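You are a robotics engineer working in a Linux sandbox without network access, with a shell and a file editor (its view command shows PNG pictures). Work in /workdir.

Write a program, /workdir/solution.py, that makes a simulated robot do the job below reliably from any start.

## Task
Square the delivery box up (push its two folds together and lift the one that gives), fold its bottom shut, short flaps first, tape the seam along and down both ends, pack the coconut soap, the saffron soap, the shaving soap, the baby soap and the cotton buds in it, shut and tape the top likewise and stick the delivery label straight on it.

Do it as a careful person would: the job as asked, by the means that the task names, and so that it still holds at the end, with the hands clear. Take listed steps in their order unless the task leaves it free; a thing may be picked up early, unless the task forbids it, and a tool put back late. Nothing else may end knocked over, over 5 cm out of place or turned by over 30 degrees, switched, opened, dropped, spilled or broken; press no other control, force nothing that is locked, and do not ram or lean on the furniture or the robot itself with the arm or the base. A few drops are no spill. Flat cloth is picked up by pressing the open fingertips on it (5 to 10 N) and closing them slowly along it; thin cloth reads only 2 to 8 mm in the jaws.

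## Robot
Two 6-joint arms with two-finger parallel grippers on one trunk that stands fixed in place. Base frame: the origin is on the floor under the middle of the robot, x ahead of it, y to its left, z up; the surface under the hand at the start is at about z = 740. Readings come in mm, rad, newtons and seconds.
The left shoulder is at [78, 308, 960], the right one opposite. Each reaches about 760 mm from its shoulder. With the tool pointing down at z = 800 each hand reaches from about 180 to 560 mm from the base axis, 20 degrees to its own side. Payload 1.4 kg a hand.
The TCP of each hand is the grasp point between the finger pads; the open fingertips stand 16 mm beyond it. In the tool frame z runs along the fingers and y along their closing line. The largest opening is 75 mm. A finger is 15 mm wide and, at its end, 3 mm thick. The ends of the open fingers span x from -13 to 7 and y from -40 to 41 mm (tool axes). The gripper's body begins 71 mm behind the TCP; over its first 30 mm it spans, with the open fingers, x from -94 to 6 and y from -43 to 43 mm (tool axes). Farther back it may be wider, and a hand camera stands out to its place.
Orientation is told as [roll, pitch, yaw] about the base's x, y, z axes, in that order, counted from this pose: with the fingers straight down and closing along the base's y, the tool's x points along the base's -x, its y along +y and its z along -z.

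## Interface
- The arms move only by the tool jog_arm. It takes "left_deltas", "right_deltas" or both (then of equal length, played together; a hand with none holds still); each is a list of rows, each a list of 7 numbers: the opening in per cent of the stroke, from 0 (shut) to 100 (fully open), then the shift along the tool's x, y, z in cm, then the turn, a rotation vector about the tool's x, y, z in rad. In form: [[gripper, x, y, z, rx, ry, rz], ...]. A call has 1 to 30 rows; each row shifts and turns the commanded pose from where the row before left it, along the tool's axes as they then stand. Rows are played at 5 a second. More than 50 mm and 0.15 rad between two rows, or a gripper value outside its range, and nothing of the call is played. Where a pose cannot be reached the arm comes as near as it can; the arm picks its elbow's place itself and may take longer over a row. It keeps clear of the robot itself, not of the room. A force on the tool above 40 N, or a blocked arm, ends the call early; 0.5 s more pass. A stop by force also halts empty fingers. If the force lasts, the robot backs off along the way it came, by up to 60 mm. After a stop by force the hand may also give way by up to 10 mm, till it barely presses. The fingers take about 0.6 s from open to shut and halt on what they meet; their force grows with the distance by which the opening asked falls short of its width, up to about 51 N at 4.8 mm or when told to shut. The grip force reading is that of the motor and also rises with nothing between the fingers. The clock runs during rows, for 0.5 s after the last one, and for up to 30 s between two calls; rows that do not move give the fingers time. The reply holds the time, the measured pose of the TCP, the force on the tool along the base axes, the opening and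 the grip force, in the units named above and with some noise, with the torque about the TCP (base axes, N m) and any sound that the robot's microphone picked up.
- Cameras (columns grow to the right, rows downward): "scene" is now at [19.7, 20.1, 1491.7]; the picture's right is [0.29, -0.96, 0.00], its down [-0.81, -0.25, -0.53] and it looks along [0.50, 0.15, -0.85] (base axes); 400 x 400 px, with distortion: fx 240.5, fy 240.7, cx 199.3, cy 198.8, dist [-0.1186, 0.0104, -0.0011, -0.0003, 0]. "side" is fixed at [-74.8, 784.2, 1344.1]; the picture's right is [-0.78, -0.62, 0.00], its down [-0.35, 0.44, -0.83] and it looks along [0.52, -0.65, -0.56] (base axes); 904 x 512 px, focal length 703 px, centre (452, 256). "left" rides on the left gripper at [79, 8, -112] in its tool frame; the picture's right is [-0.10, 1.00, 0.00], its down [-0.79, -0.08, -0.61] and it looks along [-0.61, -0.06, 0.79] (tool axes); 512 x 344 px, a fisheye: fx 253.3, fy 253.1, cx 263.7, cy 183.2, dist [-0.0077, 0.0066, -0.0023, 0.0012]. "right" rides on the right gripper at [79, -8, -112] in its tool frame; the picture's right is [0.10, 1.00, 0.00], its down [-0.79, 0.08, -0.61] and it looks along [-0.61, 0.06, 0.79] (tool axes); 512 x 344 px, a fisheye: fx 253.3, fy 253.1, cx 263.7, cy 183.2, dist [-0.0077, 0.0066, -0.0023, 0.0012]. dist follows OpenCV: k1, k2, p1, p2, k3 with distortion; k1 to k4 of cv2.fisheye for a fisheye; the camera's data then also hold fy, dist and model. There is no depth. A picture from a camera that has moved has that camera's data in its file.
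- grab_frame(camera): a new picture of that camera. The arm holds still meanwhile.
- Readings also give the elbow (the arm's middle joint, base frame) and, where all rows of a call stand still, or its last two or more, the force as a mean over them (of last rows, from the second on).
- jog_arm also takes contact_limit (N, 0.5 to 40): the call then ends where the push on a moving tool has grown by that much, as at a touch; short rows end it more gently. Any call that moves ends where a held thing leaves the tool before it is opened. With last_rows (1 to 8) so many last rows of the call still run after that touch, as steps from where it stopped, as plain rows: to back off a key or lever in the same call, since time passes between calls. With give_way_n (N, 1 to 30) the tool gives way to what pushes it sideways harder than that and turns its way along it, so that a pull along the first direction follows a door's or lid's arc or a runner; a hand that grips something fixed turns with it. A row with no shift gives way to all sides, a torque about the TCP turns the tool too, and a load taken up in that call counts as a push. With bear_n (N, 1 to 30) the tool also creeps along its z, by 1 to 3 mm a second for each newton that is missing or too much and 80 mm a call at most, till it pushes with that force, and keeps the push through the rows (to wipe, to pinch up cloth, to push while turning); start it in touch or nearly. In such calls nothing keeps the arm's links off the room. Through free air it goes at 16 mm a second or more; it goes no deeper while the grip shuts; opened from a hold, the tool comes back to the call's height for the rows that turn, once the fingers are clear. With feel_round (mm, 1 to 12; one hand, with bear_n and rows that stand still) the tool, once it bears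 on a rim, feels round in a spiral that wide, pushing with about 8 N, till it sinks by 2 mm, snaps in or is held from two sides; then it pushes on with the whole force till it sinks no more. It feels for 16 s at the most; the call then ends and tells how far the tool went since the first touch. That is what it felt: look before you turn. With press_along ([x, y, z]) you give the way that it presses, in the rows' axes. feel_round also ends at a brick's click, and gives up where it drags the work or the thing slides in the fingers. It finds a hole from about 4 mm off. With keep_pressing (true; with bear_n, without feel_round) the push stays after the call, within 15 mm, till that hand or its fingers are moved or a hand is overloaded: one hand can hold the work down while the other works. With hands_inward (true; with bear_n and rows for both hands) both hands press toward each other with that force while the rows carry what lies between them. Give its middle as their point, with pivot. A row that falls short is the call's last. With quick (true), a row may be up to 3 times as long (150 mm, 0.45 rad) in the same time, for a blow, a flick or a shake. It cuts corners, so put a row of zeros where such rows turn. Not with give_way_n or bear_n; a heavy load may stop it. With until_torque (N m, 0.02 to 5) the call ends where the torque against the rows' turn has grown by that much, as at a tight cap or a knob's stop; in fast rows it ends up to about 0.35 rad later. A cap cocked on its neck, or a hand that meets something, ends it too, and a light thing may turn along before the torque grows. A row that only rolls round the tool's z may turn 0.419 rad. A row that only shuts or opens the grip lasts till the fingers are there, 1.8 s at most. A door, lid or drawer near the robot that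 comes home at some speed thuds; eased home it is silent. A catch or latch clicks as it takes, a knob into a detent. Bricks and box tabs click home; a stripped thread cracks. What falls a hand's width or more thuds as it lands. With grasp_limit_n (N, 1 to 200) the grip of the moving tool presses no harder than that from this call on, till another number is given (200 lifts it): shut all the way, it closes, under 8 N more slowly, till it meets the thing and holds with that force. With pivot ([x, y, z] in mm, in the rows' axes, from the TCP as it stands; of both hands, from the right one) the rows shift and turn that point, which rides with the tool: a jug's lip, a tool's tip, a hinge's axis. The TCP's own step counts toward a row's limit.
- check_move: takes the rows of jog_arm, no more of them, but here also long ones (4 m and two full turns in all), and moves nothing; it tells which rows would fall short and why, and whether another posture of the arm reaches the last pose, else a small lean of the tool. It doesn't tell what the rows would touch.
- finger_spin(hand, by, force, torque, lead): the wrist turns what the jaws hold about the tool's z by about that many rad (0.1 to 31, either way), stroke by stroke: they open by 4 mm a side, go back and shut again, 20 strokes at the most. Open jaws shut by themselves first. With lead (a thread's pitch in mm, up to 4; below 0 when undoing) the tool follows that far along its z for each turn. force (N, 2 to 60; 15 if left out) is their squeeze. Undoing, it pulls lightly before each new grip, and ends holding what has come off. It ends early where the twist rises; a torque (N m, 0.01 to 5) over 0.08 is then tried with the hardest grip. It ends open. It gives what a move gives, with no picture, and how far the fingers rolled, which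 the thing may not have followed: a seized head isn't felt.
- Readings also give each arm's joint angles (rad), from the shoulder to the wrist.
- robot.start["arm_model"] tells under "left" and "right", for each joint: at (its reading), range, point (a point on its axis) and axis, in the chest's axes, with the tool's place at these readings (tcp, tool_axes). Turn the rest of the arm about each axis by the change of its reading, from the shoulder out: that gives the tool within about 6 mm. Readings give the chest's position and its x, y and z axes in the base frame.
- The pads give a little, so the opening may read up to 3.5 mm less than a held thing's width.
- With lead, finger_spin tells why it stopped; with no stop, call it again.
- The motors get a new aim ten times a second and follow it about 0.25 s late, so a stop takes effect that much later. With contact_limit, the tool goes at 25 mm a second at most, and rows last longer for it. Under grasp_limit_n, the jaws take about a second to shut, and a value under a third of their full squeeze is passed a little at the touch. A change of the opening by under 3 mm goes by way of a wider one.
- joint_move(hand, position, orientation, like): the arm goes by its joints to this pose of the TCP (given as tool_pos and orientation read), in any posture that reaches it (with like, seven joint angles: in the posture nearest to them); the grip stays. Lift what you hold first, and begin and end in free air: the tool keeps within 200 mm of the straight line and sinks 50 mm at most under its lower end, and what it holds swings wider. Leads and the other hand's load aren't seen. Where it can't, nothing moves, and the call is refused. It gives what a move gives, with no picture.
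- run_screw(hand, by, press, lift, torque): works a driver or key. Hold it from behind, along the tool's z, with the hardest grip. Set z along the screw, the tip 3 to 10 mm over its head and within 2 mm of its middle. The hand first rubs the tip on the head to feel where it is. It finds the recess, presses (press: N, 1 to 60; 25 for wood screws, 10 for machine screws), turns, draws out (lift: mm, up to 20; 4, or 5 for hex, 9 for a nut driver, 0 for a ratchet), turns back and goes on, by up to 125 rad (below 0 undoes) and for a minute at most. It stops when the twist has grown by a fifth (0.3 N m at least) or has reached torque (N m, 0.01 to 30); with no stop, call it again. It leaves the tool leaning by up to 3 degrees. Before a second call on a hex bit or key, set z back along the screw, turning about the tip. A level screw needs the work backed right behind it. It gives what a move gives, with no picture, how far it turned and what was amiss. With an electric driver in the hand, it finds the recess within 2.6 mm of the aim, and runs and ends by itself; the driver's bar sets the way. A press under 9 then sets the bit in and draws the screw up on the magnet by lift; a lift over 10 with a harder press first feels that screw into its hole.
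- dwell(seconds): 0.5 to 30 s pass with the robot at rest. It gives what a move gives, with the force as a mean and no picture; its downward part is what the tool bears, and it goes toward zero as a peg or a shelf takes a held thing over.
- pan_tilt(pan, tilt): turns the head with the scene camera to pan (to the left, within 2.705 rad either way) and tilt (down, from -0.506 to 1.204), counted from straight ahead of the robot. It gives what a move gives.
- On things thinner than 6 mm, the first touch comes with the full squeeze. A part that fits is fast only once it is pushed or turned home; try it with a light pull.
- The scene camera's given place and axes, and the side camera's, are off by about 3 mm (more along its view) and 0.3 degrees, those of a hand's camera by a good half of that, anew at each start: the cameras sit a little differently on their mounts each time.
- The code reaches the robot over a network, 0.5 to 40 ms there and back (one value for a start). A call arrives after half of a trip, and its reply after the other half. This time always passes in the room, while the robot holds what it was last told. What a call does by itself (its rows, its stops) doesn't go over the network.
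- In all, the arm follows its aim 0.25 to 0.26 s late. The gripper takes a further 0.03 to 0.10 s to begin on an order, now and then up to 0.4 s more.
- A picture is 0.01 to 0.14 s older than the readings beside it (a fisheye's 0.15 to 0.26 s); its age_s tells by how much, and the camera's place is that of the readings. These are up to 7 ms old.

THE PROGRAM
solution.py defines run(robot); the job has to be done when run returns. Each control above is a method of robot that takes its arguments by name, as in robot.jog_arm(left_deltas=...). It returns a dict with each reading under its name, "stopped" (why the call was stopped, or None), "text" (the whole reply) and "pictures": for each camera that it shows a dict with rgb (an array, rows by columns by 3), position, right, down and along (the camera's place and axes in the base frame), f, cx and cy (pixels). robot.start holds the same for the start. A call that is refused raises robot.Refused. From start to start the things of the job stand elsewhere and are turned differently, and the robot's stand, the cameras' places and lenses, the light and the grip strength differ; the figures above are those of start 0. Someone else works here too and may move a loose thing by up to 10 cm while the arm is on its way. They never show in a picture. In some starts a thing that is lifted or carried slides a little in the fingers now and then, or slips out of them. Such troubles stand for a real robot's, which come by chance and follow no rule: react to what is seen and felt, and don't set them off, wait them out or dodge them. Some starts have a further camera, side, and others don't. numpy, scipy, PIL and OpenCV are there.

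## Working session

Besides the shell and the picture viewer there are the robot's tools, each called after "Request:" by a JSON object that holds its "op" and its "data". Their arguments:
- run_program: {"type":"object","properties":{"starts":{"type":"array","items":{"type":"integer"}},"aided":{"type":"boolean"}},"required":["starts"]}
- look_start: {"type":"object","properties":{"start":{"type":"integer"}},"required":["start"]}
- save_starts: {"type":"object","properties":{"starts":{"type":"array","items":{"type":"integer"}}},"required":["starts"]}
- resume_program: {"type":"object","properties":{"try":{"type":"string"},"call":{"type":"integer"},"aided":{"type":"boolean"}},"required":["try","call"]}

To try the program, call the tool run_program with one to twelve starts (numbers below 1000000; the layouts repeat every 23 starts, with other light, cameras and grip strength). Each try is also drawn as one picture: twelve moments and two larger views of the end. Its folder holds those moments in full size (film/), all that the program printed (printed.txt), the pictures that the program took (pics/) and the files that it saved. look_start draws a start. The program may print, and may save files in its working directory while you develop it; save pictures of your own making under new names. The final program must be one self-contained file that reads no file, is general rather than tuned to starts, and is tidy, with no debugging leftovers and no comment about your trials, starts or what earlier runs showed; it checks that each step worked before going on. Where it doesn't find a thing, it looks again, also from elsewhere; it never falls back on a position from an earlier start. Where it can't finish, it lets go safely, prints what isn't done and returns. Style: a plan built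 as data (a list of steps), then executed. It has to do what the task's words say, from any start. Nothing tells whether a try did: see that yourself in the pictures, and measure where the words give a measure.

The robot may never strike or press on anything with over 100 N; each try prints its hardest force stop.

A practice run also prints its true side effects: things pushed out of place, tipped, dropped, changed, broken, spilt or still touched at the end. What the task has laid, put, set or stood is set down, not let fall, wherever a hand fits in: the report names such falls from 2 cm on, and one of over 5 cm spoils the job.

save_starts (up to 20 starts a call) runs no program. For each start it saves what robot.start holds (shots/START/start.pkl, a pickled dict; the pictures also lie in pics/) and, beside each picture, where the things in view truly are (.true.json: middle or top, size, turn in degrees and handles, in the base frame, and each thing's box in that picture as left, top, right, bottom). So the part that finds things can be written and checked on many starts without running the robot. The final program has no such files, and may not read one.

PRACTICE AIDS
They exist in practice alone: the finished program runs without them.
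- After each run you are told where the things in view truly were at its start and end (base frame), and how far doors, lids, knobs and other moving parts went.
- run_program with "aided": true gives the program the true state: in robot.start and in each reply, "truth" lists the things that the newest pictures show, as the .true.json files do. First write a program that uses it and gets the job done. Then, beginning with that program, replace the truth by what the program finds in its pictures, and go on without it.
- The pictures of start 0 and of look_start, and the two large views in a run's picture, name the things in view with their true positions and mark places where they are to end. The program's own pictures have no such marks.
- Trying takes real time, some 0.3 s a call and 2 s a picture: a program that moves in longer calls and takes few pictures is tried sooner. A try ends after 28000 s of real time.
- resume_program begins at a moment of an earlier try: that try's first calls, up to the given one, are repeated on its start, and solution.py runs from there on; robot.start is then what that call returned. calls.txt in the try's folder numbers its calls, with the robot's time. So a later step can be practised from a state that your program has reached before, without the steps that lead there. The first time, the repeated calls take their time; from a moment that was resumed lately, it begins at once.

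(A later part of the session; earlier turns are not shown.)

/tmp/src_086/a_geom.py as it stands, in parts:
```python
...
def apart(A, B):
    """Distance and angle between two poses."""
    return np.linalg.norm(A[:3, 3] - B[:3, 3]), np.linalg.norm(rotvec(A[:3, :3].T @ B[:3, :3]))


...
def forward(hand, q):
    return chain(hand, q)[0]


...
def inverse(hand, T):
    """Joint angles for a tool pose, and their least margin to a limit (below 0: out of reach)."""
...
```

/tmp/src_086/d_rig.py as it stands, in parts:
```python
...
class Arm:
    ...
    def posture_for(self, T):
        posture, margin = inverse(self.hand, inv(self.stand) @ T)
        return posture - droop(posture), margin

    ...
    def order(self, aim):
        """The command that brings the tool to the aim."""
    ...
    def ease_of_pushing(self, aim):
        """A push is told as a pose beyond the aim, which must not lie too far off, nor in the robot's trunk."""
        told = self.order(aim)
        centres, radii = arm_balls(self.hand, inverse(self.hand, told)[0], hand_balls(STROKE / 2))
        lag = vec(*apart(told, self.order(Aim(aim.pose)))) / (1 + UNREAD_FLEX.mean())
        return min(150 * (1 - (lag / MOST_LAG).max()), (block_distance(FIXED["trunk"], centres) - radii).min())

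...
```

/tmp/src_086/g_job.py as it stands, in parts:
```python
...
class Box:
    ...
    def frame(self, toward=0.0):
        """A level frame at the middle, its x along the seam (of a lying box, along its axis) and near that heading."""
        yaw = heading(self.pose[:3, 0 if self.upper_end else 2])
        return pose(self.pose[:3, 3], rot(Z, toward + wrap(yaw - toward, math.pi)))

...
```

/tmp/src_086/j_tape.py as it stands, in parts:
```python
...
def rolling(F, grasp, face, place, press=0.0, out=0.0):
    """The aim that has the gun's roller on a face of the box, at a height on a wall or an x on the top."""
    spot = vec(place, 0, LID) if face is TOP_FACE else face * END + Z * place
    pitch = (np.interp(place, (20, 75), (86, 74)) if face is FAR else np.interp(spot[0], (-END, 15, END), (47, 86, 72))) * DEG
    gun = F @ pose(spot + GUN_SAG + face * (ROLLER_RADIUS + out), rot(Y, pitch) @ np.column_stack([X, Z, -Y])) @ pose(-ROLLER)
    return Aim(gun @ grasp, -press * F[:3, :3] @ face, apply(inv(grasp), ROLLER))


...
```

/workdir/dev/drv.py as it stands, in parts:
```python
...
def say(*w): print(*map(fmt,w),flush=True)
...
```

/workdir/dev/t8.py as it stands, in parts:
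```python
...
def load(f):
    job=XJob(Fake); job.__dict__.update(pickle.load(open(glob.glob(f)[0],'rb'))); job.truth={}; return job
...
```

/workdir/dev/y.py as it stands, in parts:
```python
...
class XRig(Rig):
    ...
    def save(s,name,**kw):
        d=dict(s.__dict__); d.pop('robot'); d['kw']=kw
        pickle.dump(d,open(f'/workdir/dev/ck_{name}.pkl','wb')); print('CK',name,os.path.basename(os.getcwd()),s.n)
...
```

```bash
cd /workdir; cat src/j_tape.py
```

```text
from i_goods import *

# ----------------------------------------------------------------------------------------------
# Taping
# ----------------------------------------------------------------------------------------------

GUN_GRASP = GUN_LYING @ pose((-48, -17.5, -5), tool_axes(-Z, -Y))
GUN_WEIGHT, GUN_CENTRE, GUN_SAG = 3.9, vec(33, 3, 27), vec(0, 0, 5.5)
ROLLER, ROLLER_RADIUS = vec(141, -50, 29), 12.5
END, LID = LENGTH / 2 + CARD, HALF_HEIGHT["front"] + CARD / 2
FAR, TOP_FACE, NEAR = X, Z, -X
WALL_HIGH, WALL_LOW = 38.0, 6.0
SEAM_SPOTS = np.linspace(95, -94, 12)
TAPE_PER_RIP, ROLLER_PRESS, FLAP_PRESS = 17.0, 5.5, 14.0
FLANK = vec(7, 0, -8)


def rolling(F, grasp, face, place, press=0.0, out=0.0):
    """The aim that has the gun's roller on a face of the box, at a height on a wall or an x on the top."""
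    spot = vec(place, 0, LID) if face is TOP_FACE else face * END + Z * place
    pitch = (np.interp(place, (20, 75), (86, 74)) if face is FAR else np.interp(spot[0], (-END, 15, END), (47, 86, 72))) * DEG
    gun = F @ pose(spot + GUN_SAG + face * (ROLLER_RADIUS + out), rot(Y, pitch) @ np.column_stack([X, Z, -Y])) @ pose(-ROLLER)
    return Aim(gun @ grasp, -press * F[:3, :3] @ face, apply(inv(grasp), ROLLER))


def leaning(place, grasp, lean, loose):
    """The tool's pose when it leans about the handle, by `loose` against the gun and by the rest with it."""
    edge = vec(0, -math.copysign(63, lean), 0)
    return place @ turn_about(edge, X, lean - loose) @ grasp @ pose(R=rot(X, loose))


def gun_lean(job, place, grasp, blocks):
    """How far the hand has to lean about the handle to reach the gun there."""
    def score(lean):
        T = leaning(place, grasp, lean, lean)
        poses = [T, T @ pose((0, 0, -45)), leaning(place, grasp, lean, lean / 2), leaning(place, grasp, lean, 0)]
        return min(5, job.ease("right", poses, blocks, 40)) - 5 * abs(lean)

    return max(np.arange(-20, 62, 2) * DEG, key=score)


def take_gun(job):
    """Grips the gun's handle; the gun comes round square to the jaws as they shut."""
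    def choose():
        return "right", GUN_GRASP @ pose(R=rot(X, gun_lean(job, job.places["gun"], GUN_GRASP, job.blocks(["gun"])))), 48

    if "right" in job.held:
        return
    arm, left_at = job.arms["right"], job.places.get("gun")
    reach_for(job, "gun", choose)
    if left_at is not None and apart(left_at, job.places["gun"])[0] > 20:
        job.gun_home = job.places["gun"]
    job.note("gun lean", gun_lean(job, job.places["gun"], GUN_GRASP, job.blocks(["gun"])) / DEG)
    job.grip(right=0)
    if not 18 < arm.gap < 40:
        raise Trouble("the fingers missed the tape gun's handle")
    hold(job, "right", "gun", GUN_GRASP, GUN_WEIGHT, GUN_CENTRE)
    job.follow(right=[job.above("right", arm.aim.pose, rise, Z) for rise in (15, 100)])
    job.note("gun gap", arm.gap)


def lay_gun_down(job):
    """Stands the gun on its edge, and lets it roll flat between the loosening jaws."""
    arm, grasp = job.arms["right"], job.held["right"][1]
    balls, arm.carried = arm.carried, None
    lean = gun_lean(job, job.gun_home, grasp, job.blocks())
    arm.carried = balls
    on_edge = leaning(job.gun_home, grasp, lean, 0)
    job.travel(right=job.above("right", on_edge, 90, Z))
    job.arrive(right=shifted(on_edge, 3 * Z))
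    arm.carry()
    job.follow(right=on_edge)
    del job.held["right"]
    for loose in np.linspace(0, lean, int(abs(lean) / (14 * DEG)) + 1)[1:]:
        job.open_to(right=22 * math.cos(loose) + 26 * abs(math.sin(loose)))
        job.follow(4, right=leaning(job.gun_home, grasp, lean, loose))
    job.grip(right=48)
    job.put("gun", job.gun_home)
    job.follow(right=job.above("right", arm.aim.pose, 90))
    job.grip(right=STROKE)
    still_there(job, "right", "gun")


def put_gun_back(job):
    for _ in range(3):
        if "right" in job.held:
            lay_gun_down(job)
        if "gun" not in job.places:
            look_anew(job, "gun")
        if max(vec(*apart(job.places["gun"], job.gun_home)) / (30, 18 * DEG)) < 1:
            return
        take_gun(job)
    raise Trouble("the tape gun is not back in its place")


def backing(F, values, out=0.0, force=0.0):
    """The aim that has the shut fingertips high on the near wall; values are the hand's yaw, lean and roll."""
    R = aimed(*values * DEG)
    reach = ((FINGER_BALLS[:2, :3] - TIP) @ R[0] + FINGER_BALLS[:2, 3]).max()
    return tip_at(apply(F, (-END - reach - out, 0, 35)), F[:3, :3] @ R, force * F[:3, 0])


def holding_flaps(F, values, out=0.0, force=0.0):
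    """The aim that has a fingertip on each long flap; values are the place along the seam, the yaw and the lean."""
    spot = (values[0], 0, LID + 2.4 * out + 7 * math.sin(values[2] * DEG))
    return tip_at(apply(F, spot), F[:3, :3] @ aimed(*values[1:] * DEG), -force * Z)


def hooking(F, values, out=0.0, force=0.0):
    """The aim that has the shut fingers' flank on the far edge; values are the hand's pitch, tilt and roll."""
    R = F[:3, :3] @ rot(Y, -values[0] * DEG)
    T = pose(apply(F, (END - 2.6, 0, LID - 2.4)) + out * R[:, 0], R @ rot(X, -values[1] * DEG) @ aimed(0, 0, values[2] * DEG))
    return Aim(T @ pose(-FLANK), -R[:, 0] * force / math.cos(values[0] * DEG), FLANK)


def plan_helper(job, gun_aims, family, low, high, gap, force):
    """The best of a family of aims for the left hand, which keep clear of the right arm with the gun."""
    F, right, blocks = job.box.frame(), job.arms["right"], job.blocks(["box"])
    box = job.box.changed(flaps={(wall, job.box.upper_end): SQUARE for wall in WALLS if family is holding_flaps})
    centres, radii = right.body(np.array([right.posture_for(aim.pose)[0] for aim in gun_aims]))
    beside = centres, np.tile(radii, len(gun_aims))

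    def score(values, floor):
        aims = [family(F, values, 0, force), family(F, values, 25)]
        return min(job.ease("left", aims, blocks, gap, beside, floor), 36 + 2 * job.ease("left", aims[:1], box.blocks, gap))

    ease, values = best_choice(score, low, high, tries=200, enough=25)
    job.note("helper", ease, values)
    if ease < 0:
        raise Trouble("the left hand has no room to steady the box")
    job.open_to(left=gap)
    return lambda *arguments: family(F, values, *arguments)


def roll_along(job, F, grasp, face, start, end, steady=None):
    """Rolls the tape on from start to end and lifts the roller; returns how many of the rips due were not heard."""
    def step(place, press, out=0.0):
        job.feel(right=rolling(F, grasp, face, place, press, out), **({"left": steady(0, press)} if steady else {}))
        return (apply(inv(F) @ arm.tool() @ inv(grasp), ROLLER) - GUN_SAG)[0 if face is TOP_FACE else 2]

    arm, way = job.arms["right"], 1 if face is FAR else -1
    job.rips, due = 0, 1 + round(abs(end - start) / TAPE_PER_RIP)
    for _ in range(3):
        if abs(step(start, 0, 4) - start) < 2:
            break
    step(start, 2)
    beyond = vec(3, 6, 9) if face is FAR else vec(-1, -3)
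    for place in [*np.linspace(start, end, int(abs(end - start) / 6) + 2), *(end + beyond)]:
        reached = step(place, ROLLER_PRESS + job.failures)
        job.note("|", f"{reached:.0f}:{job.rips}")
        if job.rips >= due and (end - reached) * way < 10:
            step(reached, ROLLER_PRESS)
            break
    lifted = [shifted(arm.aim.pose, out * F[:3, :3] @ face) for out in (0, 60 if face is TOP_FACE else 16)]
    job.follow(8, right=lifted, **({"left": steady(0)} if steady else {}))
    return max(0, due - job.rips)


def tape_wall(job, F, grasp, face, start, end, steady):
    for _ in range(2):
        job.arrive(right=rolling(F, grasp, face, start, 0, 9), left=steady(0))
        missed = roll_along(job, F, grasp, face, start, end, steady)
        if not missed:
            break
    job.follow(6, left=steady(25))
    if missed:
        raise Trouble("too little tape came off on the box's end")


def ready_to_tape(job):
    """Takes the gun if need be; returns the box's frame, the usual grasp shifted to where the roller is, and the views."""
    for _ in range(3):
        under_way = "right" in job.held and not job.failures
        take_gun(job)
        F, arm = job.box.frame(), job.arms["right"]
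        if apart(arm.aim.pose, rolling(F, GUN_GRASP, TOP_FACE, 0).pose)[1] > 50 * DEG:
            job.travel(right=rolling(F, GUN_GRASP, TOP_FACE, 60, 0, 70))
        views = job.look("scene", *SIDE) if under_way else job.watch_box("left") + job.look("right")
        job.see_box(views[:2], rigid=True)
        grasp = see_hold(job, "right", views)
        if apart(grasp, GUN_GRASP)[1] < 9 * DEG:
            return job.box.frame(), shifted(GUN_GRASP, ROLLER - apply(GUN_GRASP @ inv(grasp), ROLLER)), views[:2]
        put_gun_back(job)
    raise Trouble("the tape gun does not stay straight in the fingers")


def bare_spots(job, views):
    """The spots along the seam that do not show the tape, which is warmer in colour than the card beside it."""
    gun = placed(job.arms["right"].tool() @ inv(job.held["right"][1]), KINDS["gun"].solid)
    points = apply(job.box.frame(), [[(x, y, LID) for y in (-42, -11, 11, 42)] for x in SEAM_SPOTS])
    votes = np.zeros(len(SEAM_SPOTS))
    for view in views:
        pixels, behind = view.project(points), view.covered([(T, half + 10) for T, half in gun])
        shown = view.usable(pixels) & (sample(behind.astype(np.float32), pixels) < 0.5)
        warmth = sample(cv2.blur(view.tints[..., 0], (3, 3)), pixels)
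        if shown[:, ::3].any():
            card = np.median(warmth[:, ::3][shown[:, ::3]])
            votes += (np.tanh((warmth - card - 0.17) / 0.1) * shown)[:, 1:3].sum(1)
    job.note("tape", votes)
    return SEAM_SPOTS[votes <= 0]


def tape_far_end(job):
    """Lays the tape up the far wall, with the left fingertips behind the near wall."""
    F, grasp, _ = ready_to_tape(job)
    gun_aims = [rolling(F, grasp, FAR, z) for z in (WALL_LOW, WALL_HIGH)]
    steady = plan_helper(job, gun_aims, backing, (-70, 30, -90), (10, 75, 90), 0, ROLLER_PRESS)
    job.travel(right=rolling(F, grasp, FAR, WALL_HIGH, 0, 18), left=steady(25))
    tape_wall(job, F, grasp, FAR, WALL_LOW, WALL_HIGH, steady)


def tape_flaps_shut(job):
    """Lays the tape on the seam's far part, while the left hand holds the flaps shut."""
    F, grasp, _ = ready_to_tape(job)
    gun_aims = [rolling(F, grasp, TOP_FACE, x) for x in (END, 20)]
    steady = plan_helper(job, gun_aims, holding_flaps, (-65, -30, 15), (-45, 0, 45), 56, FLAP_PRESS)
    job.travel(right=rolling(F, grasp, FAR, LID + 10, 0, 16), left=steady(25))
    for out, gap in ((16, 56), (12, 56), (8, 56), (5, 40), (2, 26)):
        job.open_to(left=gap)
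        job.feel(left=steady(out), right=rolling(F, grasp, FAR, LID + 22 - out / 2, 0, 12))
    job.feel(left=steady(0, FLAP_PRESS + job.failures))
    job.note("flaps held", -job.arms["left"].shortfall(), job.arms["left"].push(), job.arms["left"].lag())
    job.feel(12, right=rolling(F, grasp, TOP_FACE, SEAM_SPOTS[0] + 3, 0, 9))
    missed = roll_along(job, F, grasp, TOP_FACE, SEAM_SPOTS[0], SEAM_SPOTS[4])
    job.follow(left=[steady(0), steady(25)])
    if missed > 2:
        raise Trouble("too little tape came off on the flaps")
    job.put_box(job.box.changed(flaps={(wall, job.box.upper_end): SQUARE for wall in WALLS}))
    job.stand_back("left")


def tape_seam(job):
    """Rolls the tape on along the seam till none of it is bare."""
    for _ in range(4):
        F, grasp, views = ready_to_tape(job)
        bare = bare_spots(job, views)
        if not len(bare):
            return
        start = min(bare[0] + 3, SEAM_SPOTS[0])
        job.travel(right=rolling(F, grasp, TOP_FACE, start, 0, 30))
        job.feel(right=rolling(F, grasp, TOP_FACE, start, 0, 14))
        roll_along(job, F, grasp, TOP_FACE, start, bare[-1])
    raise Trouble("the seam still shows bare")


def tape_near_end(job):
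    """Lays the tape down the near wall, with the left fingers' flank on the far edge, and tears it off."""
    F, grasp, _ = ready_to_tape(job)
    gun_aims = [job.arms["right"].aim, rolling(F, grasp, NEAR, WALL_HIGH), rolling(F, grasp, NEAR, WALL_LOW)]
    steady = plan_helper(job, gun_aims, hooking, (15, -10, -30), (45, 55, 30), 0, ROLLER_PRESS)
    job.travel(right=rolling(F, grasp, NEAR, LID + 40, 0, 14), left=steady(25))
    job.feel(12, right=rolling(F, grasp, NEAR, LID + 20, 0, 12))
    tape_wall(job, F, grasp, NEAR, WALL_HIGH, WALL_LOW, steady)
    job.stand_back("left")
    job.follow(right=rolling(F, grasp, NEAR, 105, 0, 30))
```

```bash
cd /workdir; st(){ awk -v a="STEP $2 " -v b="STEP $(($2+1)) " 'index($0,a)==1{p=1} index($0,b)==1{p=0} p' runs/086_start$1/log.txt | head -${3:-14} | cut -c1-${4:-330}; }; declare -f st > dev/st.sh; for s in 19 13 21; do echo == $s; st $s 7 11; done; grep -h "station taping" runs/086*/log.txt | cut -c22- | tr '\n' ' '
```

```text
== 19
STEP 7 call 185 t 401: tape the bottom seam down its far end 
   189 close look gun 0.90 (2.4 0.00) | err [2 3] 1 
   194 close look gun 0.85 (3.0 0.00) | err [3 1] 0 
   199 close look gun 0.71 (1.8 0.02) | err [5 0] 1 
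   199 gun lean 42 
   201 gun gap 38 
   208 box 0.87 [0 0 0 89] | err [2 -1 1] f=53 r=88 b=53 l=88 c=89 
   208 hold gun 0.16 [-2.0 0.12 0.97] [0.23 4.6 -0.86] [0.36 -0.09 0.63] 
   208 helper 30 [-19 42 -83] | 7:0 | 7:0 | 17:1 | 16:1 | 19:1 | 34:2 | 35:2 | 39:2 | 41:2 | 44:3 
  ! 227 jog_arm ['heard: snap'] [0.00 0.00 0.00 -0.00 -0.01 0.00] [-0.01 -0.02 -0.03 -0.09 0.00 -0.00] | 9:0 | 10:0 | 10:0 | 16:0 | 23:0 | 34:0 | 36:0 | 37:0 | 40:1 | 49:1 
   246 TROUBLE too little tape came off on the box's end tape_far_end:209 tape_wall:167 
== 13
STEP 7 call 225 t 446: tape the bottom seam down its far end 
   229 close look gun 0.90 (4.3 0.01) | err [2 5] 1 
   234 close look gun 0.79 (0.80 0.00) | err [2 4] 1 
   239 close look gun 0.64 (6.2 0.04) | err [6 3] 1 
   239 gun lean 50 
   241 gun gap 39 
   248 box 0.90 [-2 -1 0 90] | err [-2 -1 1] f=53 r=87 b=53 l=87 c=89 
   248 hold gun 0.17 [4.6 0.47 -0.50] [0.56 6.1 0.59] [0.15 -0.10 0.22] 
   248 helper 34 [-1.4 32 41] | 7:0 | 7:0 | 18:0 | 17:0 | 25:0 | 29:0 | 32:0 | 43:0 | 41:0 | 43:0 | 7:0 | 10:0 | 16:0 | 13:0 | 19:0 | 34:0 | 36:0 | 39:0 | 43:0 | 44:0 
   282 TROUBLE too little tape came off on the box's end tape_far_end:209 tape_wall:167 
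   289 box 0.85 [-2 35 21 90 53 87 51 87] | err [1 0 1] f=52 r=87 b=52 l=87 c=90 
== 21
STEP 7 call 243 t 452: tape the bottom seam down its far end 
   246 close look gun 0.88 (1.9 0.00) | err [2 3] 1 
   251 close look gun 0.83 (2.7 0.00) | err [3 0] 1 
   256 close look gun 0.65 (1.7 0.01) | err [3 -1] 1 
   256 gun lean 10 
   258 gun gap 22 
   265 box 0.91 [-1 -1 0 88] | err [0 -1 1] f=53 r=88 b=53 l=88 c=88 
   265 hold gun 0.53 [0.71 -0.44 -3.5] [-1.5 0.21 -2.0] [-0.23 0.88 -0.42] 
   265 helper 26 [-19 42 -83] | 9:1 | 8:1 | 15:2 | 22:2 | 32:3 
   cpu 3.7 
7.2 [462 26 0.09]  13 [484 23 -5.8]  15 [427 108 -0.32]  16 [440 110 0.00]  14 [429 94 -0.04]  15 [411 111 -0.01]  16 [437 94 -0.26]  15 [422 105 -0.40]  14 [410 131 2.4]  13 [474 15 -7.4]  14 [440 68 -1.1]  12 [429 48 -2.7]  
```

```bash
cd /workdir; . dev/st.sh; for d in runs/086_start* runs/081_start1; do echo -n "${d##*start}: "; grep -E "gun lean|gun gap|hold gun" $d/log.txt | head -6 | sed -E 's/ *[0-9]+ (gun|hold gun) //; s/\[[^]]*\] *$//' | tr '\n' '|'; grep " gun 0" $d/log.txt | head -1 | cut -c10-32; done; st 3 7 12 | tail -4; st 18 7 12 | tail -4; st 22 7 12 | tail -4; grep -n "GUN" src/f_things.py
```

```text
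13: lean 50 |gap 39 |0.17 [4.6 0.47 -0.50] [0.56 6.1 0.59] | 0.93 <763 -171 -74> 
16: lean 46 |gap 39 |0.22 [1.5 0.39 1.2] [0.39 6.0 -0.55] |0.17 [-0.17 0.14 1.6] [0.23 6.0 -1.0] | 0.93 <769 -182 -77> 
18: lean 20 |gap 22 |0.79 [0.08 -0.24 -0.24] [-0.22 4.8 -0.88] |0.57 [0.53 -0.25 0.47] [0.19 -0.01 -0.70] |0.57 [0.29 -0.17 -0.17] [0.24 -0.19 0.14] |0.71 [0.51 -0.10 1.3] [0.91 0.11 -0.60] | 0.95 <665 -129 -74> 
19: lean 42 |gap 38 |0.16 [-2.0 0.12 0.97] [0.23 4.6 -0.86] | 0.93 <735 -77 -74> 
2: lean 0.00 |gap 22 |0.39 [4.8 0.13 -3.5] [-0.28 1.3 -0.80] |0.49 [2.9 -0.16 0.99] [-0.15 1.2 -1.7] |0.28 [-1.3 0.05 -1.8] [0.23 -2.6 0.02] |0.48 [-0.24 -0.00 -1.9] [-0.40 -2.1 0.10] | 0.93 <560 -214 -74> 
21: lean 10 |gap 22 |0.53 [0.71 -0.44 -3.5] [-1.5 0.21 -2.0] |0.47 [0.59 -0.11 3.7] [0.50 1.9 -0.72] |0.59 [-0.26 -0.21 -3.5] [-0.72 -2.0 0.61] |0.55 [0.64 0.12 -2.0] [0.36 -0.22 0.44] | 0.94 <605 -128 -75> 
22: lean 32 |gap 22 |0.51 [10 -0.23 6.4] [-0.20 -0.03 -1.0] |0.55 [0.45 -0.19 -0.20] [0.19 0.63 -0.14] |0.52 [-0.30 0.20 2.4] [0.38 -0.36 -0.64] |0.51 [0.95 -0.15 -2.8] [0.22 0.42 0.58] | 0.93 <720 -172 -76> 
3: lean 20 |gap 22 |0.78 [3.0 -0.54 -1.6] [-0.69 5.3 -1.2] |0.79 [0.13 -0.22 -0.24] [-0.60 0.05 -0.11] |0.63 [0.25 -0.05 1.4] [0.46 0.32 -0.39] |0.68 [-0.11 -0.28 -0.73] [-0.07 -0.52 0.22] | 0.92 <645 -139 -75> 
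5: lean 4.0 |gap 22 |0.38 [2.0 0.05 -0.23] [-1.1 0.26 -0.94] |0.53 [2.5 0.17 0.38] [0.81 -0.38 -1.3] |0.60 [0.84 0.27 -1.4] [0.37 -0.16 -0.25] |0.32 [-2.4 0.18 0.68] [0.04 -2.8 -0.50] | 0.94 <553 -107 -79> 
6:  0.86 <795 -180 -66> 
7:  0.90 <629 -229 -72> 
9:  0.95 <573 -284 -68> 
1: lean 22 |gap 22 |0.76 [3.9 -0.28 -1.7] [-0.39 4.5 -0.56] |0.64 [0.41 -0.11 1.0] [0.09 0.43 -0.56] |0.66 [-0.61 -0.01 -1.4] [-0.24 -1.0 0.26] |0.83 [-0.13 0.39 -0.49] [0.28 -0.90 -0.62] | 0.94 <674 -124 -69> 
   265 helper 33 [-19 42 -83] | 5:1 | 8:1 | 19:2 | 20:2 | 26:2 | 37:2 | 38:2 | 42:2 | 43:2 | 49:2 
  ! 287 jog_arm ['heard: snap'] [0.00 -0.02 0.01 -0.00 0.00 0.00] [-0.00 -0.04 -0.01 -0.08 0.00 -0.01] | 10:1 | 11:1 | 17:1 | 18:1 | 24:1 | 35:2 | 38:2 | 43:2 | 43:2 | 43:2 
   303 TROUBLE too little tape came off on the box's end tape_far_end:209 tape_wall:167 
  ! 306 jog_arm ['heard: snap'] [0.02 0.01 -0.01 0.03 -0.01 0.04] [-0.01 -0.04 0.00 -0.01 0.05 0.05] 
   289 helper 33 [-19 42 -83] | 11:1 | 11:1 | 16:1 | 20:1 | 25:1 | 33:2 | 38:2 | 43:2 | 44:2 | 46:2 
  ! 308 jog_arm ['heard: snap'] [-0.00 -0.00 -0.01 0.00 0.00 -0.00] [-0.01 -0.03 -0.01 -0.08 0.01 -0.01] | 13:1 | 13:1 | 12:1 | 15:1 | 27:1 | 35:2 | 39:2 | 42:2 | 43:2 | 48:2 
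   325 TROUBLE too little tape came off on the box's end tape_far_end:209 tape_wall:167 
  ! 328 jog_arm ['heard: snap'] [0.00 0.00 -0.01 0.00 -0.01 -0.01] [-0.01 -0.03 -0.01 0.03 0.05 0.04] 
   268 helper 33 [-19 42 -83] | 10:1 | 11:1 | 16:1 | 19:1 | 26:1 | 34:2 | 40:2 | 42:2 | 44:2 | 46:2 
  ! 287 jog_arm ['heard: snap'] [-0.00 0.00 -0.00 -0.00 0.01 -0.00] [-0.01 -0.02 -0.05 -0.07 0.01 -0.00] | 14:1 | 14:1 | 13:1 | 17:1 | 17:1 | 39:2 | 37:2 | 41:2 | 44:2 | 50:2 
   305 TROUBLE too little tape came off on the box's end tape_far_end:209 tape_wall:167 
  ! 308 jog_arm ['heard: snap'] [0.01 0.00 -0.01 -0.00 -0.01 0.02] [-0.00 -0.02 -0.03 0.00 0.05 0.05] 
18:GUN_LYING = pose((0, 0, 29))
19:GUN_RED = [block(HERE, (-151, -27.5, -14), (-20, -7.5, 14.5))] + disc(pose((38, 8, 0)), 36.5, 24.5, 25.5)
20:GUN_SOLID = [block(HERE, (-152, -29, -15), (-19, -6, 15)), block(HERE, (-17, -32, -29), (93, 38, 27)),
79:    "gun": Kind("red", placed(GUN_LYING, GUN_RED), range(-130, -20, 6), placed(GUN_LYING, GUN_SOLID), (38, 8, 54), 72),
```

```bash
cd /workdir; . dev/st.sh; st 5 10 5 260; st 22 10 4 260; st 21 24 14 240 | grep helper; st 21 10 6 240| grep helper; st 2 10 6 240| grep helper; st 3 10 6 240| grep helper; st 18 9 40 250 | cut -c1-230 | grep -v "hold gun"; st 6 7 12 200 | tail -6
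```

```text
STEP 10 call 347 t 615: tape the bottom seam down its near end 
   351 box 0.73 [0 0 0 88] | err [2 0 1] f=90 b=90 l=90 c=88 
   351 hold gun 0.30 [-2.6 0.21 0.69] [0.08 -2.9 -0.50] [0.39 0.07 0.24] 
   351 helper 36 [15 43 25] 
  ! 360 jog_arm stopped in row 2 (right hand): the arm was blocked; the commanded pose is now the measured one [-0.01 0.02 0.01 0.14 -0.03 -0.00] [-0.02 -0.04 -0.06 -0.27 -0.11 -0.21] 
STEP 10 call 402 t 671: tape the bottom seam down its near end 
   406 box 0.78 [0 0 0 89] | err [-1 -1 1] f=90 b=90 l=90 c=88 
   406 hold gun 0.55 [-0.08 0.04 -0.26] [0.07 0.05 0.18] [0.03 -0.02 0.02] 
   406 helper 38 [33 37 2.6] 
   855 helper 34 [15 43 25] | 40:1 
   883 helper 11 [15 55 -30] | 41:1 | 38:1 | 36:1 | 28:2 | 22:2 | 13:3 
   346 helper 36 [15 43 25] | 40:1 | 41:1 | 38:1 | 31:2 | 24:2 | 15:2 | 9:3 
   349 helper 26 [15 43 25] | 41:1 | 40:1 | 38:1 | 33:2 | 22:2 | 17:2 | 12:3 
   405 helper 27 [15 43 25] | 39:1 | 40:1 | 36:1 | 23:2 | 22:2 | 18:2 | 6:3 
STEP 9 call 463 t 771: tape the bottom seam all along 
   467 box 0.87 [-5 0 1 90] | err [-2 0 1] f=90 r=90 b=90 l=90 c=90 
   467 tape [1.00 1.00 2.0 4.0 4.0 -3.4 -3.7 -3.7 -3.7 -3.7 -3.7 -2.8] | 6:1 | 7:2 | 6:3 | -2:3 | -12:4 | -19:4 | -23:4 | -29:5 | -37:5 | -40:5 | -47:6 | -52:6 | -59:6 | -62:6 | -71:7 | -76:7 | -82:8 | -82:8 
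  ! 490 jog_arm ['the left forearm leant on something, up to 7 N'] [0.04 0.00 0.01 0.05 0.10 -0.05] | -83:8 
  ! 491 jog_arm ['the left forearm leant on something, up to 10 N'] [0.06 -0.00 0.00 0.03 0.16 -0.09] | -81:8 
  ! 492 jog_arm ['the left forearm leant on something, up to 13 N'] [0.08 -0.01 0.00 0.01 0.21 -0.11] | -76:8 
  ! 493 jog_arm ['the left forearm leant on something, up to 12 N'] [0.00 -0.03 -0.04 -0.09 0.00 -0.05] 
   497 box 0.72 [0 3 0 90] | err [-1 4 1] f=90 b=90 l=90 c=90 
   497 tape [2.9 2.0 2.0 2.0 2.0 2.0 2.0 1.00 1.00 1.00 0.00 1.00] | -75:1 
   508 box 0.86 [0 -1 1 90] | err [-2 3 1] f=90 b=90 l=90 c=90 
   508 tape [1.9 2.0 2.0 2.0 2.0 1.00 1.00 1.00 0.00 0.00 2.0 3.0] | -42:1 | -42:1 | -46:2 | -53:2 
   522 box 0.88 [0 0 0 90] | err [-2 3 1] f=90 b=90 l=90 c=90 
   522 tape [1.5 2.0 2.0 2.0 1.00 1.00 1.00 1.00 0.00 3.0 4.0 4.0] | -43:1 
   529 TROUBLE the seam still shows bare tape_seam:243 
  ! 531 jog_arm ['heard: snap'] [-0.00 0.01 -0.02 0.01 0.00 -0.01] [-0.01 -0.01 -0.02 0.00 0.06 0.05] 
   536 box 0.81 [3 -3 0 89] | err [3 0 1] f=90 r=90 b=90 l=90 c=90 
   544 box 0.91 [-2 -1 0 89] | err [-2 0 1] f=90 r=90 b=90 l=90 c=90 
   544 tape [2.0 4.0 4.0 4.0 4.0 4.0 4.0 4.0 4.0 4.0 4.0 4.0] 
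   cpu 9.4 
   254 TROUBLE stopped in row 3 (right hand): the force on the tool passed its limit at 40 N (the readings are from after the stop); the commanded pose is now the measured one tape_far_end:205 ready_t
   262 box 0.85 [-1 0 0 90 53 87 51 87] | err [2 0 1] f=53 r=88 b=53 l=88 c=89 
   266 close look gun 0.84 (8.6 0.31) | err [5 11] 1 
   270 close look gun 0.84 (2.9 0.01) | err [8 10] 2 
   275 close look gun 0.68 (3.3 0.01) | err [11 9] 2 
   275 TROUBLE the right hand cannot reach [ 785. -129.  764.] tape_far_end:205 ready_to_tape:174 take_gun:50 reach_for:75 arrive:218 follow:204 order:108 
```

```bash
cd /workdir; cat dev/fm.py; ls runs/086_start5/film | tr '\n' ' '; dev/py - <<'E'
from PIL import Image
im=Image.open('/workdir/runs/086_start5/film.png'); print(im.size); w,h=im.size
im.crop((0,int(h*0.58),w,h)).resize((1100,int(1100*h*0.42/w))).convert('RGB').save('/workdir/view/a.jpg')
E
```

```text
"""fm.py RUN i j k : film frames side by side -> view/a.jpg"""
import sys,glob,cv2,numpy as np
F=sorted(glob.glob(sorted(glob.glob(f'/workdir/runs/{sys.argv[1]}*'))[0]+'/film/*.png')); ims=[cv2.imread(F[int(i)]) for i in sys.argv[2:]]
print(ims[0].shape); s=min(1,1400/sum(i.shape[1] for i in ims))
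cv2.imwrite('/workdir/view/a.jpg',cv2.resize(np.hstack(ims),None,fx=s,fy=s,interpolation=cv2.INTER_AREA))
00_0s.png 01_29s.png 02_80s.png 03_136s.png 04_193s.png 05_292s.png 06_387s.png 07_547s.png 08_586s.png 09_653s.png 10_721s.png 11_782s.png (1280, 1000)
```

View /workdir/view/a.jpg

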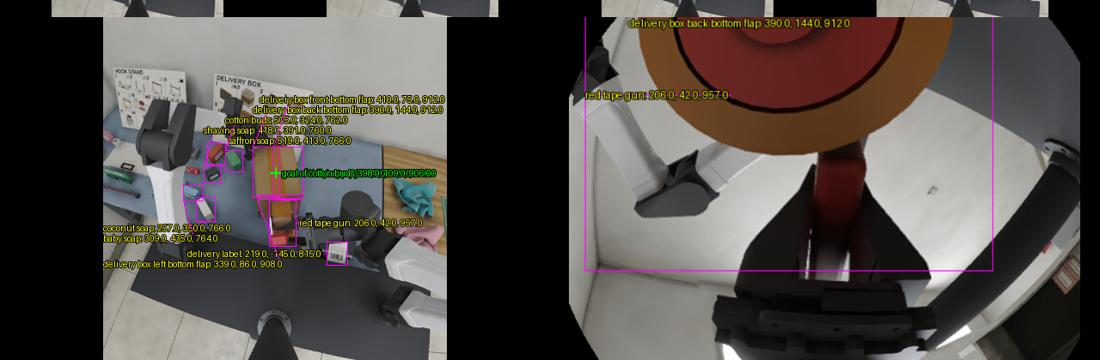

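```bash
cd /workdir; cat > /tmp/q.py <<'E'
from t8 import *
for k,c in ((5,10),(22,10),(18,10),(21,24),(21,10),(2,10),(3,10)):
    job=load(f'/workdir/runs/086_start{k}/ck{c}.pkl'); F=job.box.frame(); a=job.arms['right']; o=[]
    for face,z,p in ((NEAR,38,0),(NEAR,38,5.5),(FAR,6,5.5)):
        aim=rolling(F,GUN_GRASP,face,z,p); cm=a.order(aim); q=a.posture_for(aim.pose)[0]; qc=inverse('right',cm)[0]; lag=(qc-q+a.zeros)/(1+UNREAD_FLEX)
        o+=[lag] if p==0 else [lag,apart(cm,forward('right',qc-lag)),qc,a.ease_of_pushing(aim)] if face is NEAR else []
    say(k,c,F,*o)
E
dev/py /tmp/q.py
```

```text
5 10 <410 136 6> [-0.00 -0.02 -0.02 -0.10 0.00 -0.04] [-0.02 -0.02 -0.03 -0.16 -0.09 -0.16] (73 0.34) [1.1 -0.17 2.4 -0.94 0.41 -0.88] 90
22 10 <437 94 3> [0.00 -0.02 -0.02 -0.10 -0.00 -0.04] [-0.02 -0.02 -0.03 -0.16 -0.09 -0.16] (73 0.35) [1.0 -0.23 2.5 -0.93 0.47 -0.85] 88
18 10 <417 102 -0> [-0.00 -0.02 -0.02 -0.10 -0.00 -0.04] [-0.02 -0.02 -0.03 -0.15 -0.09 -0.16] (70 0.32) [1.1 -0.21 2.5 -0.88 0.36 -0.95] 93
21 24 <426 107 -0> [-0.00 -0.02 -0.02 -0.10 0.00 -0.04] [-0.02 -0.02 -0.03 -0.15 -0.09 -0.16] (70 0.32) [1.1 0.03 2.6 -1.3 0.35 -0.90] 91
21 10 <409 114 3> [-0.00 -0.02 -0.02 -0.10 0.00 -0.04] [-0.02 -0.02 -0.03 -0.15 -0.09 -0.16] (71 0.33) [1.1 -0.25 2.5 -0.90 0.40 -0.90] 91
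2 10 <428 93 2> [-0.00 -0.02 -0.02 -0.10 -0.00 -0.04] [-0.02 -0.02 -0.03 -0.16 -0.09 -0.16] (72 0.35) [1.00 -0.30 2.5 -0.91 0.51 -0.84] 88
3 10 <423 98 0> [0.00 -0.02 -0.02 -0.10 0.00 -0.04] [-0.02 -0.02 -0.03 -0.15 -0.09 -0.16] (71 0.34) [1.0 -0.22 2.5 -0.89 0.44 -0.82] 90
```

```bash
cd /workdir; wc -l src/*.py
```

```text
   240 src/a_geom.py
   118 src/b_model.py
    72 src/c_body.py
   375 src/d_rig.py
   215 src/e_sight.py
   138 src/f_things.py
   268 src/g_job.py
   369 src/h_box.py
   364 src/i_goods.py
   255 src/j_tape.py
   134 src/k_label.py
   247 src/l_plan.py
  2795 total
```

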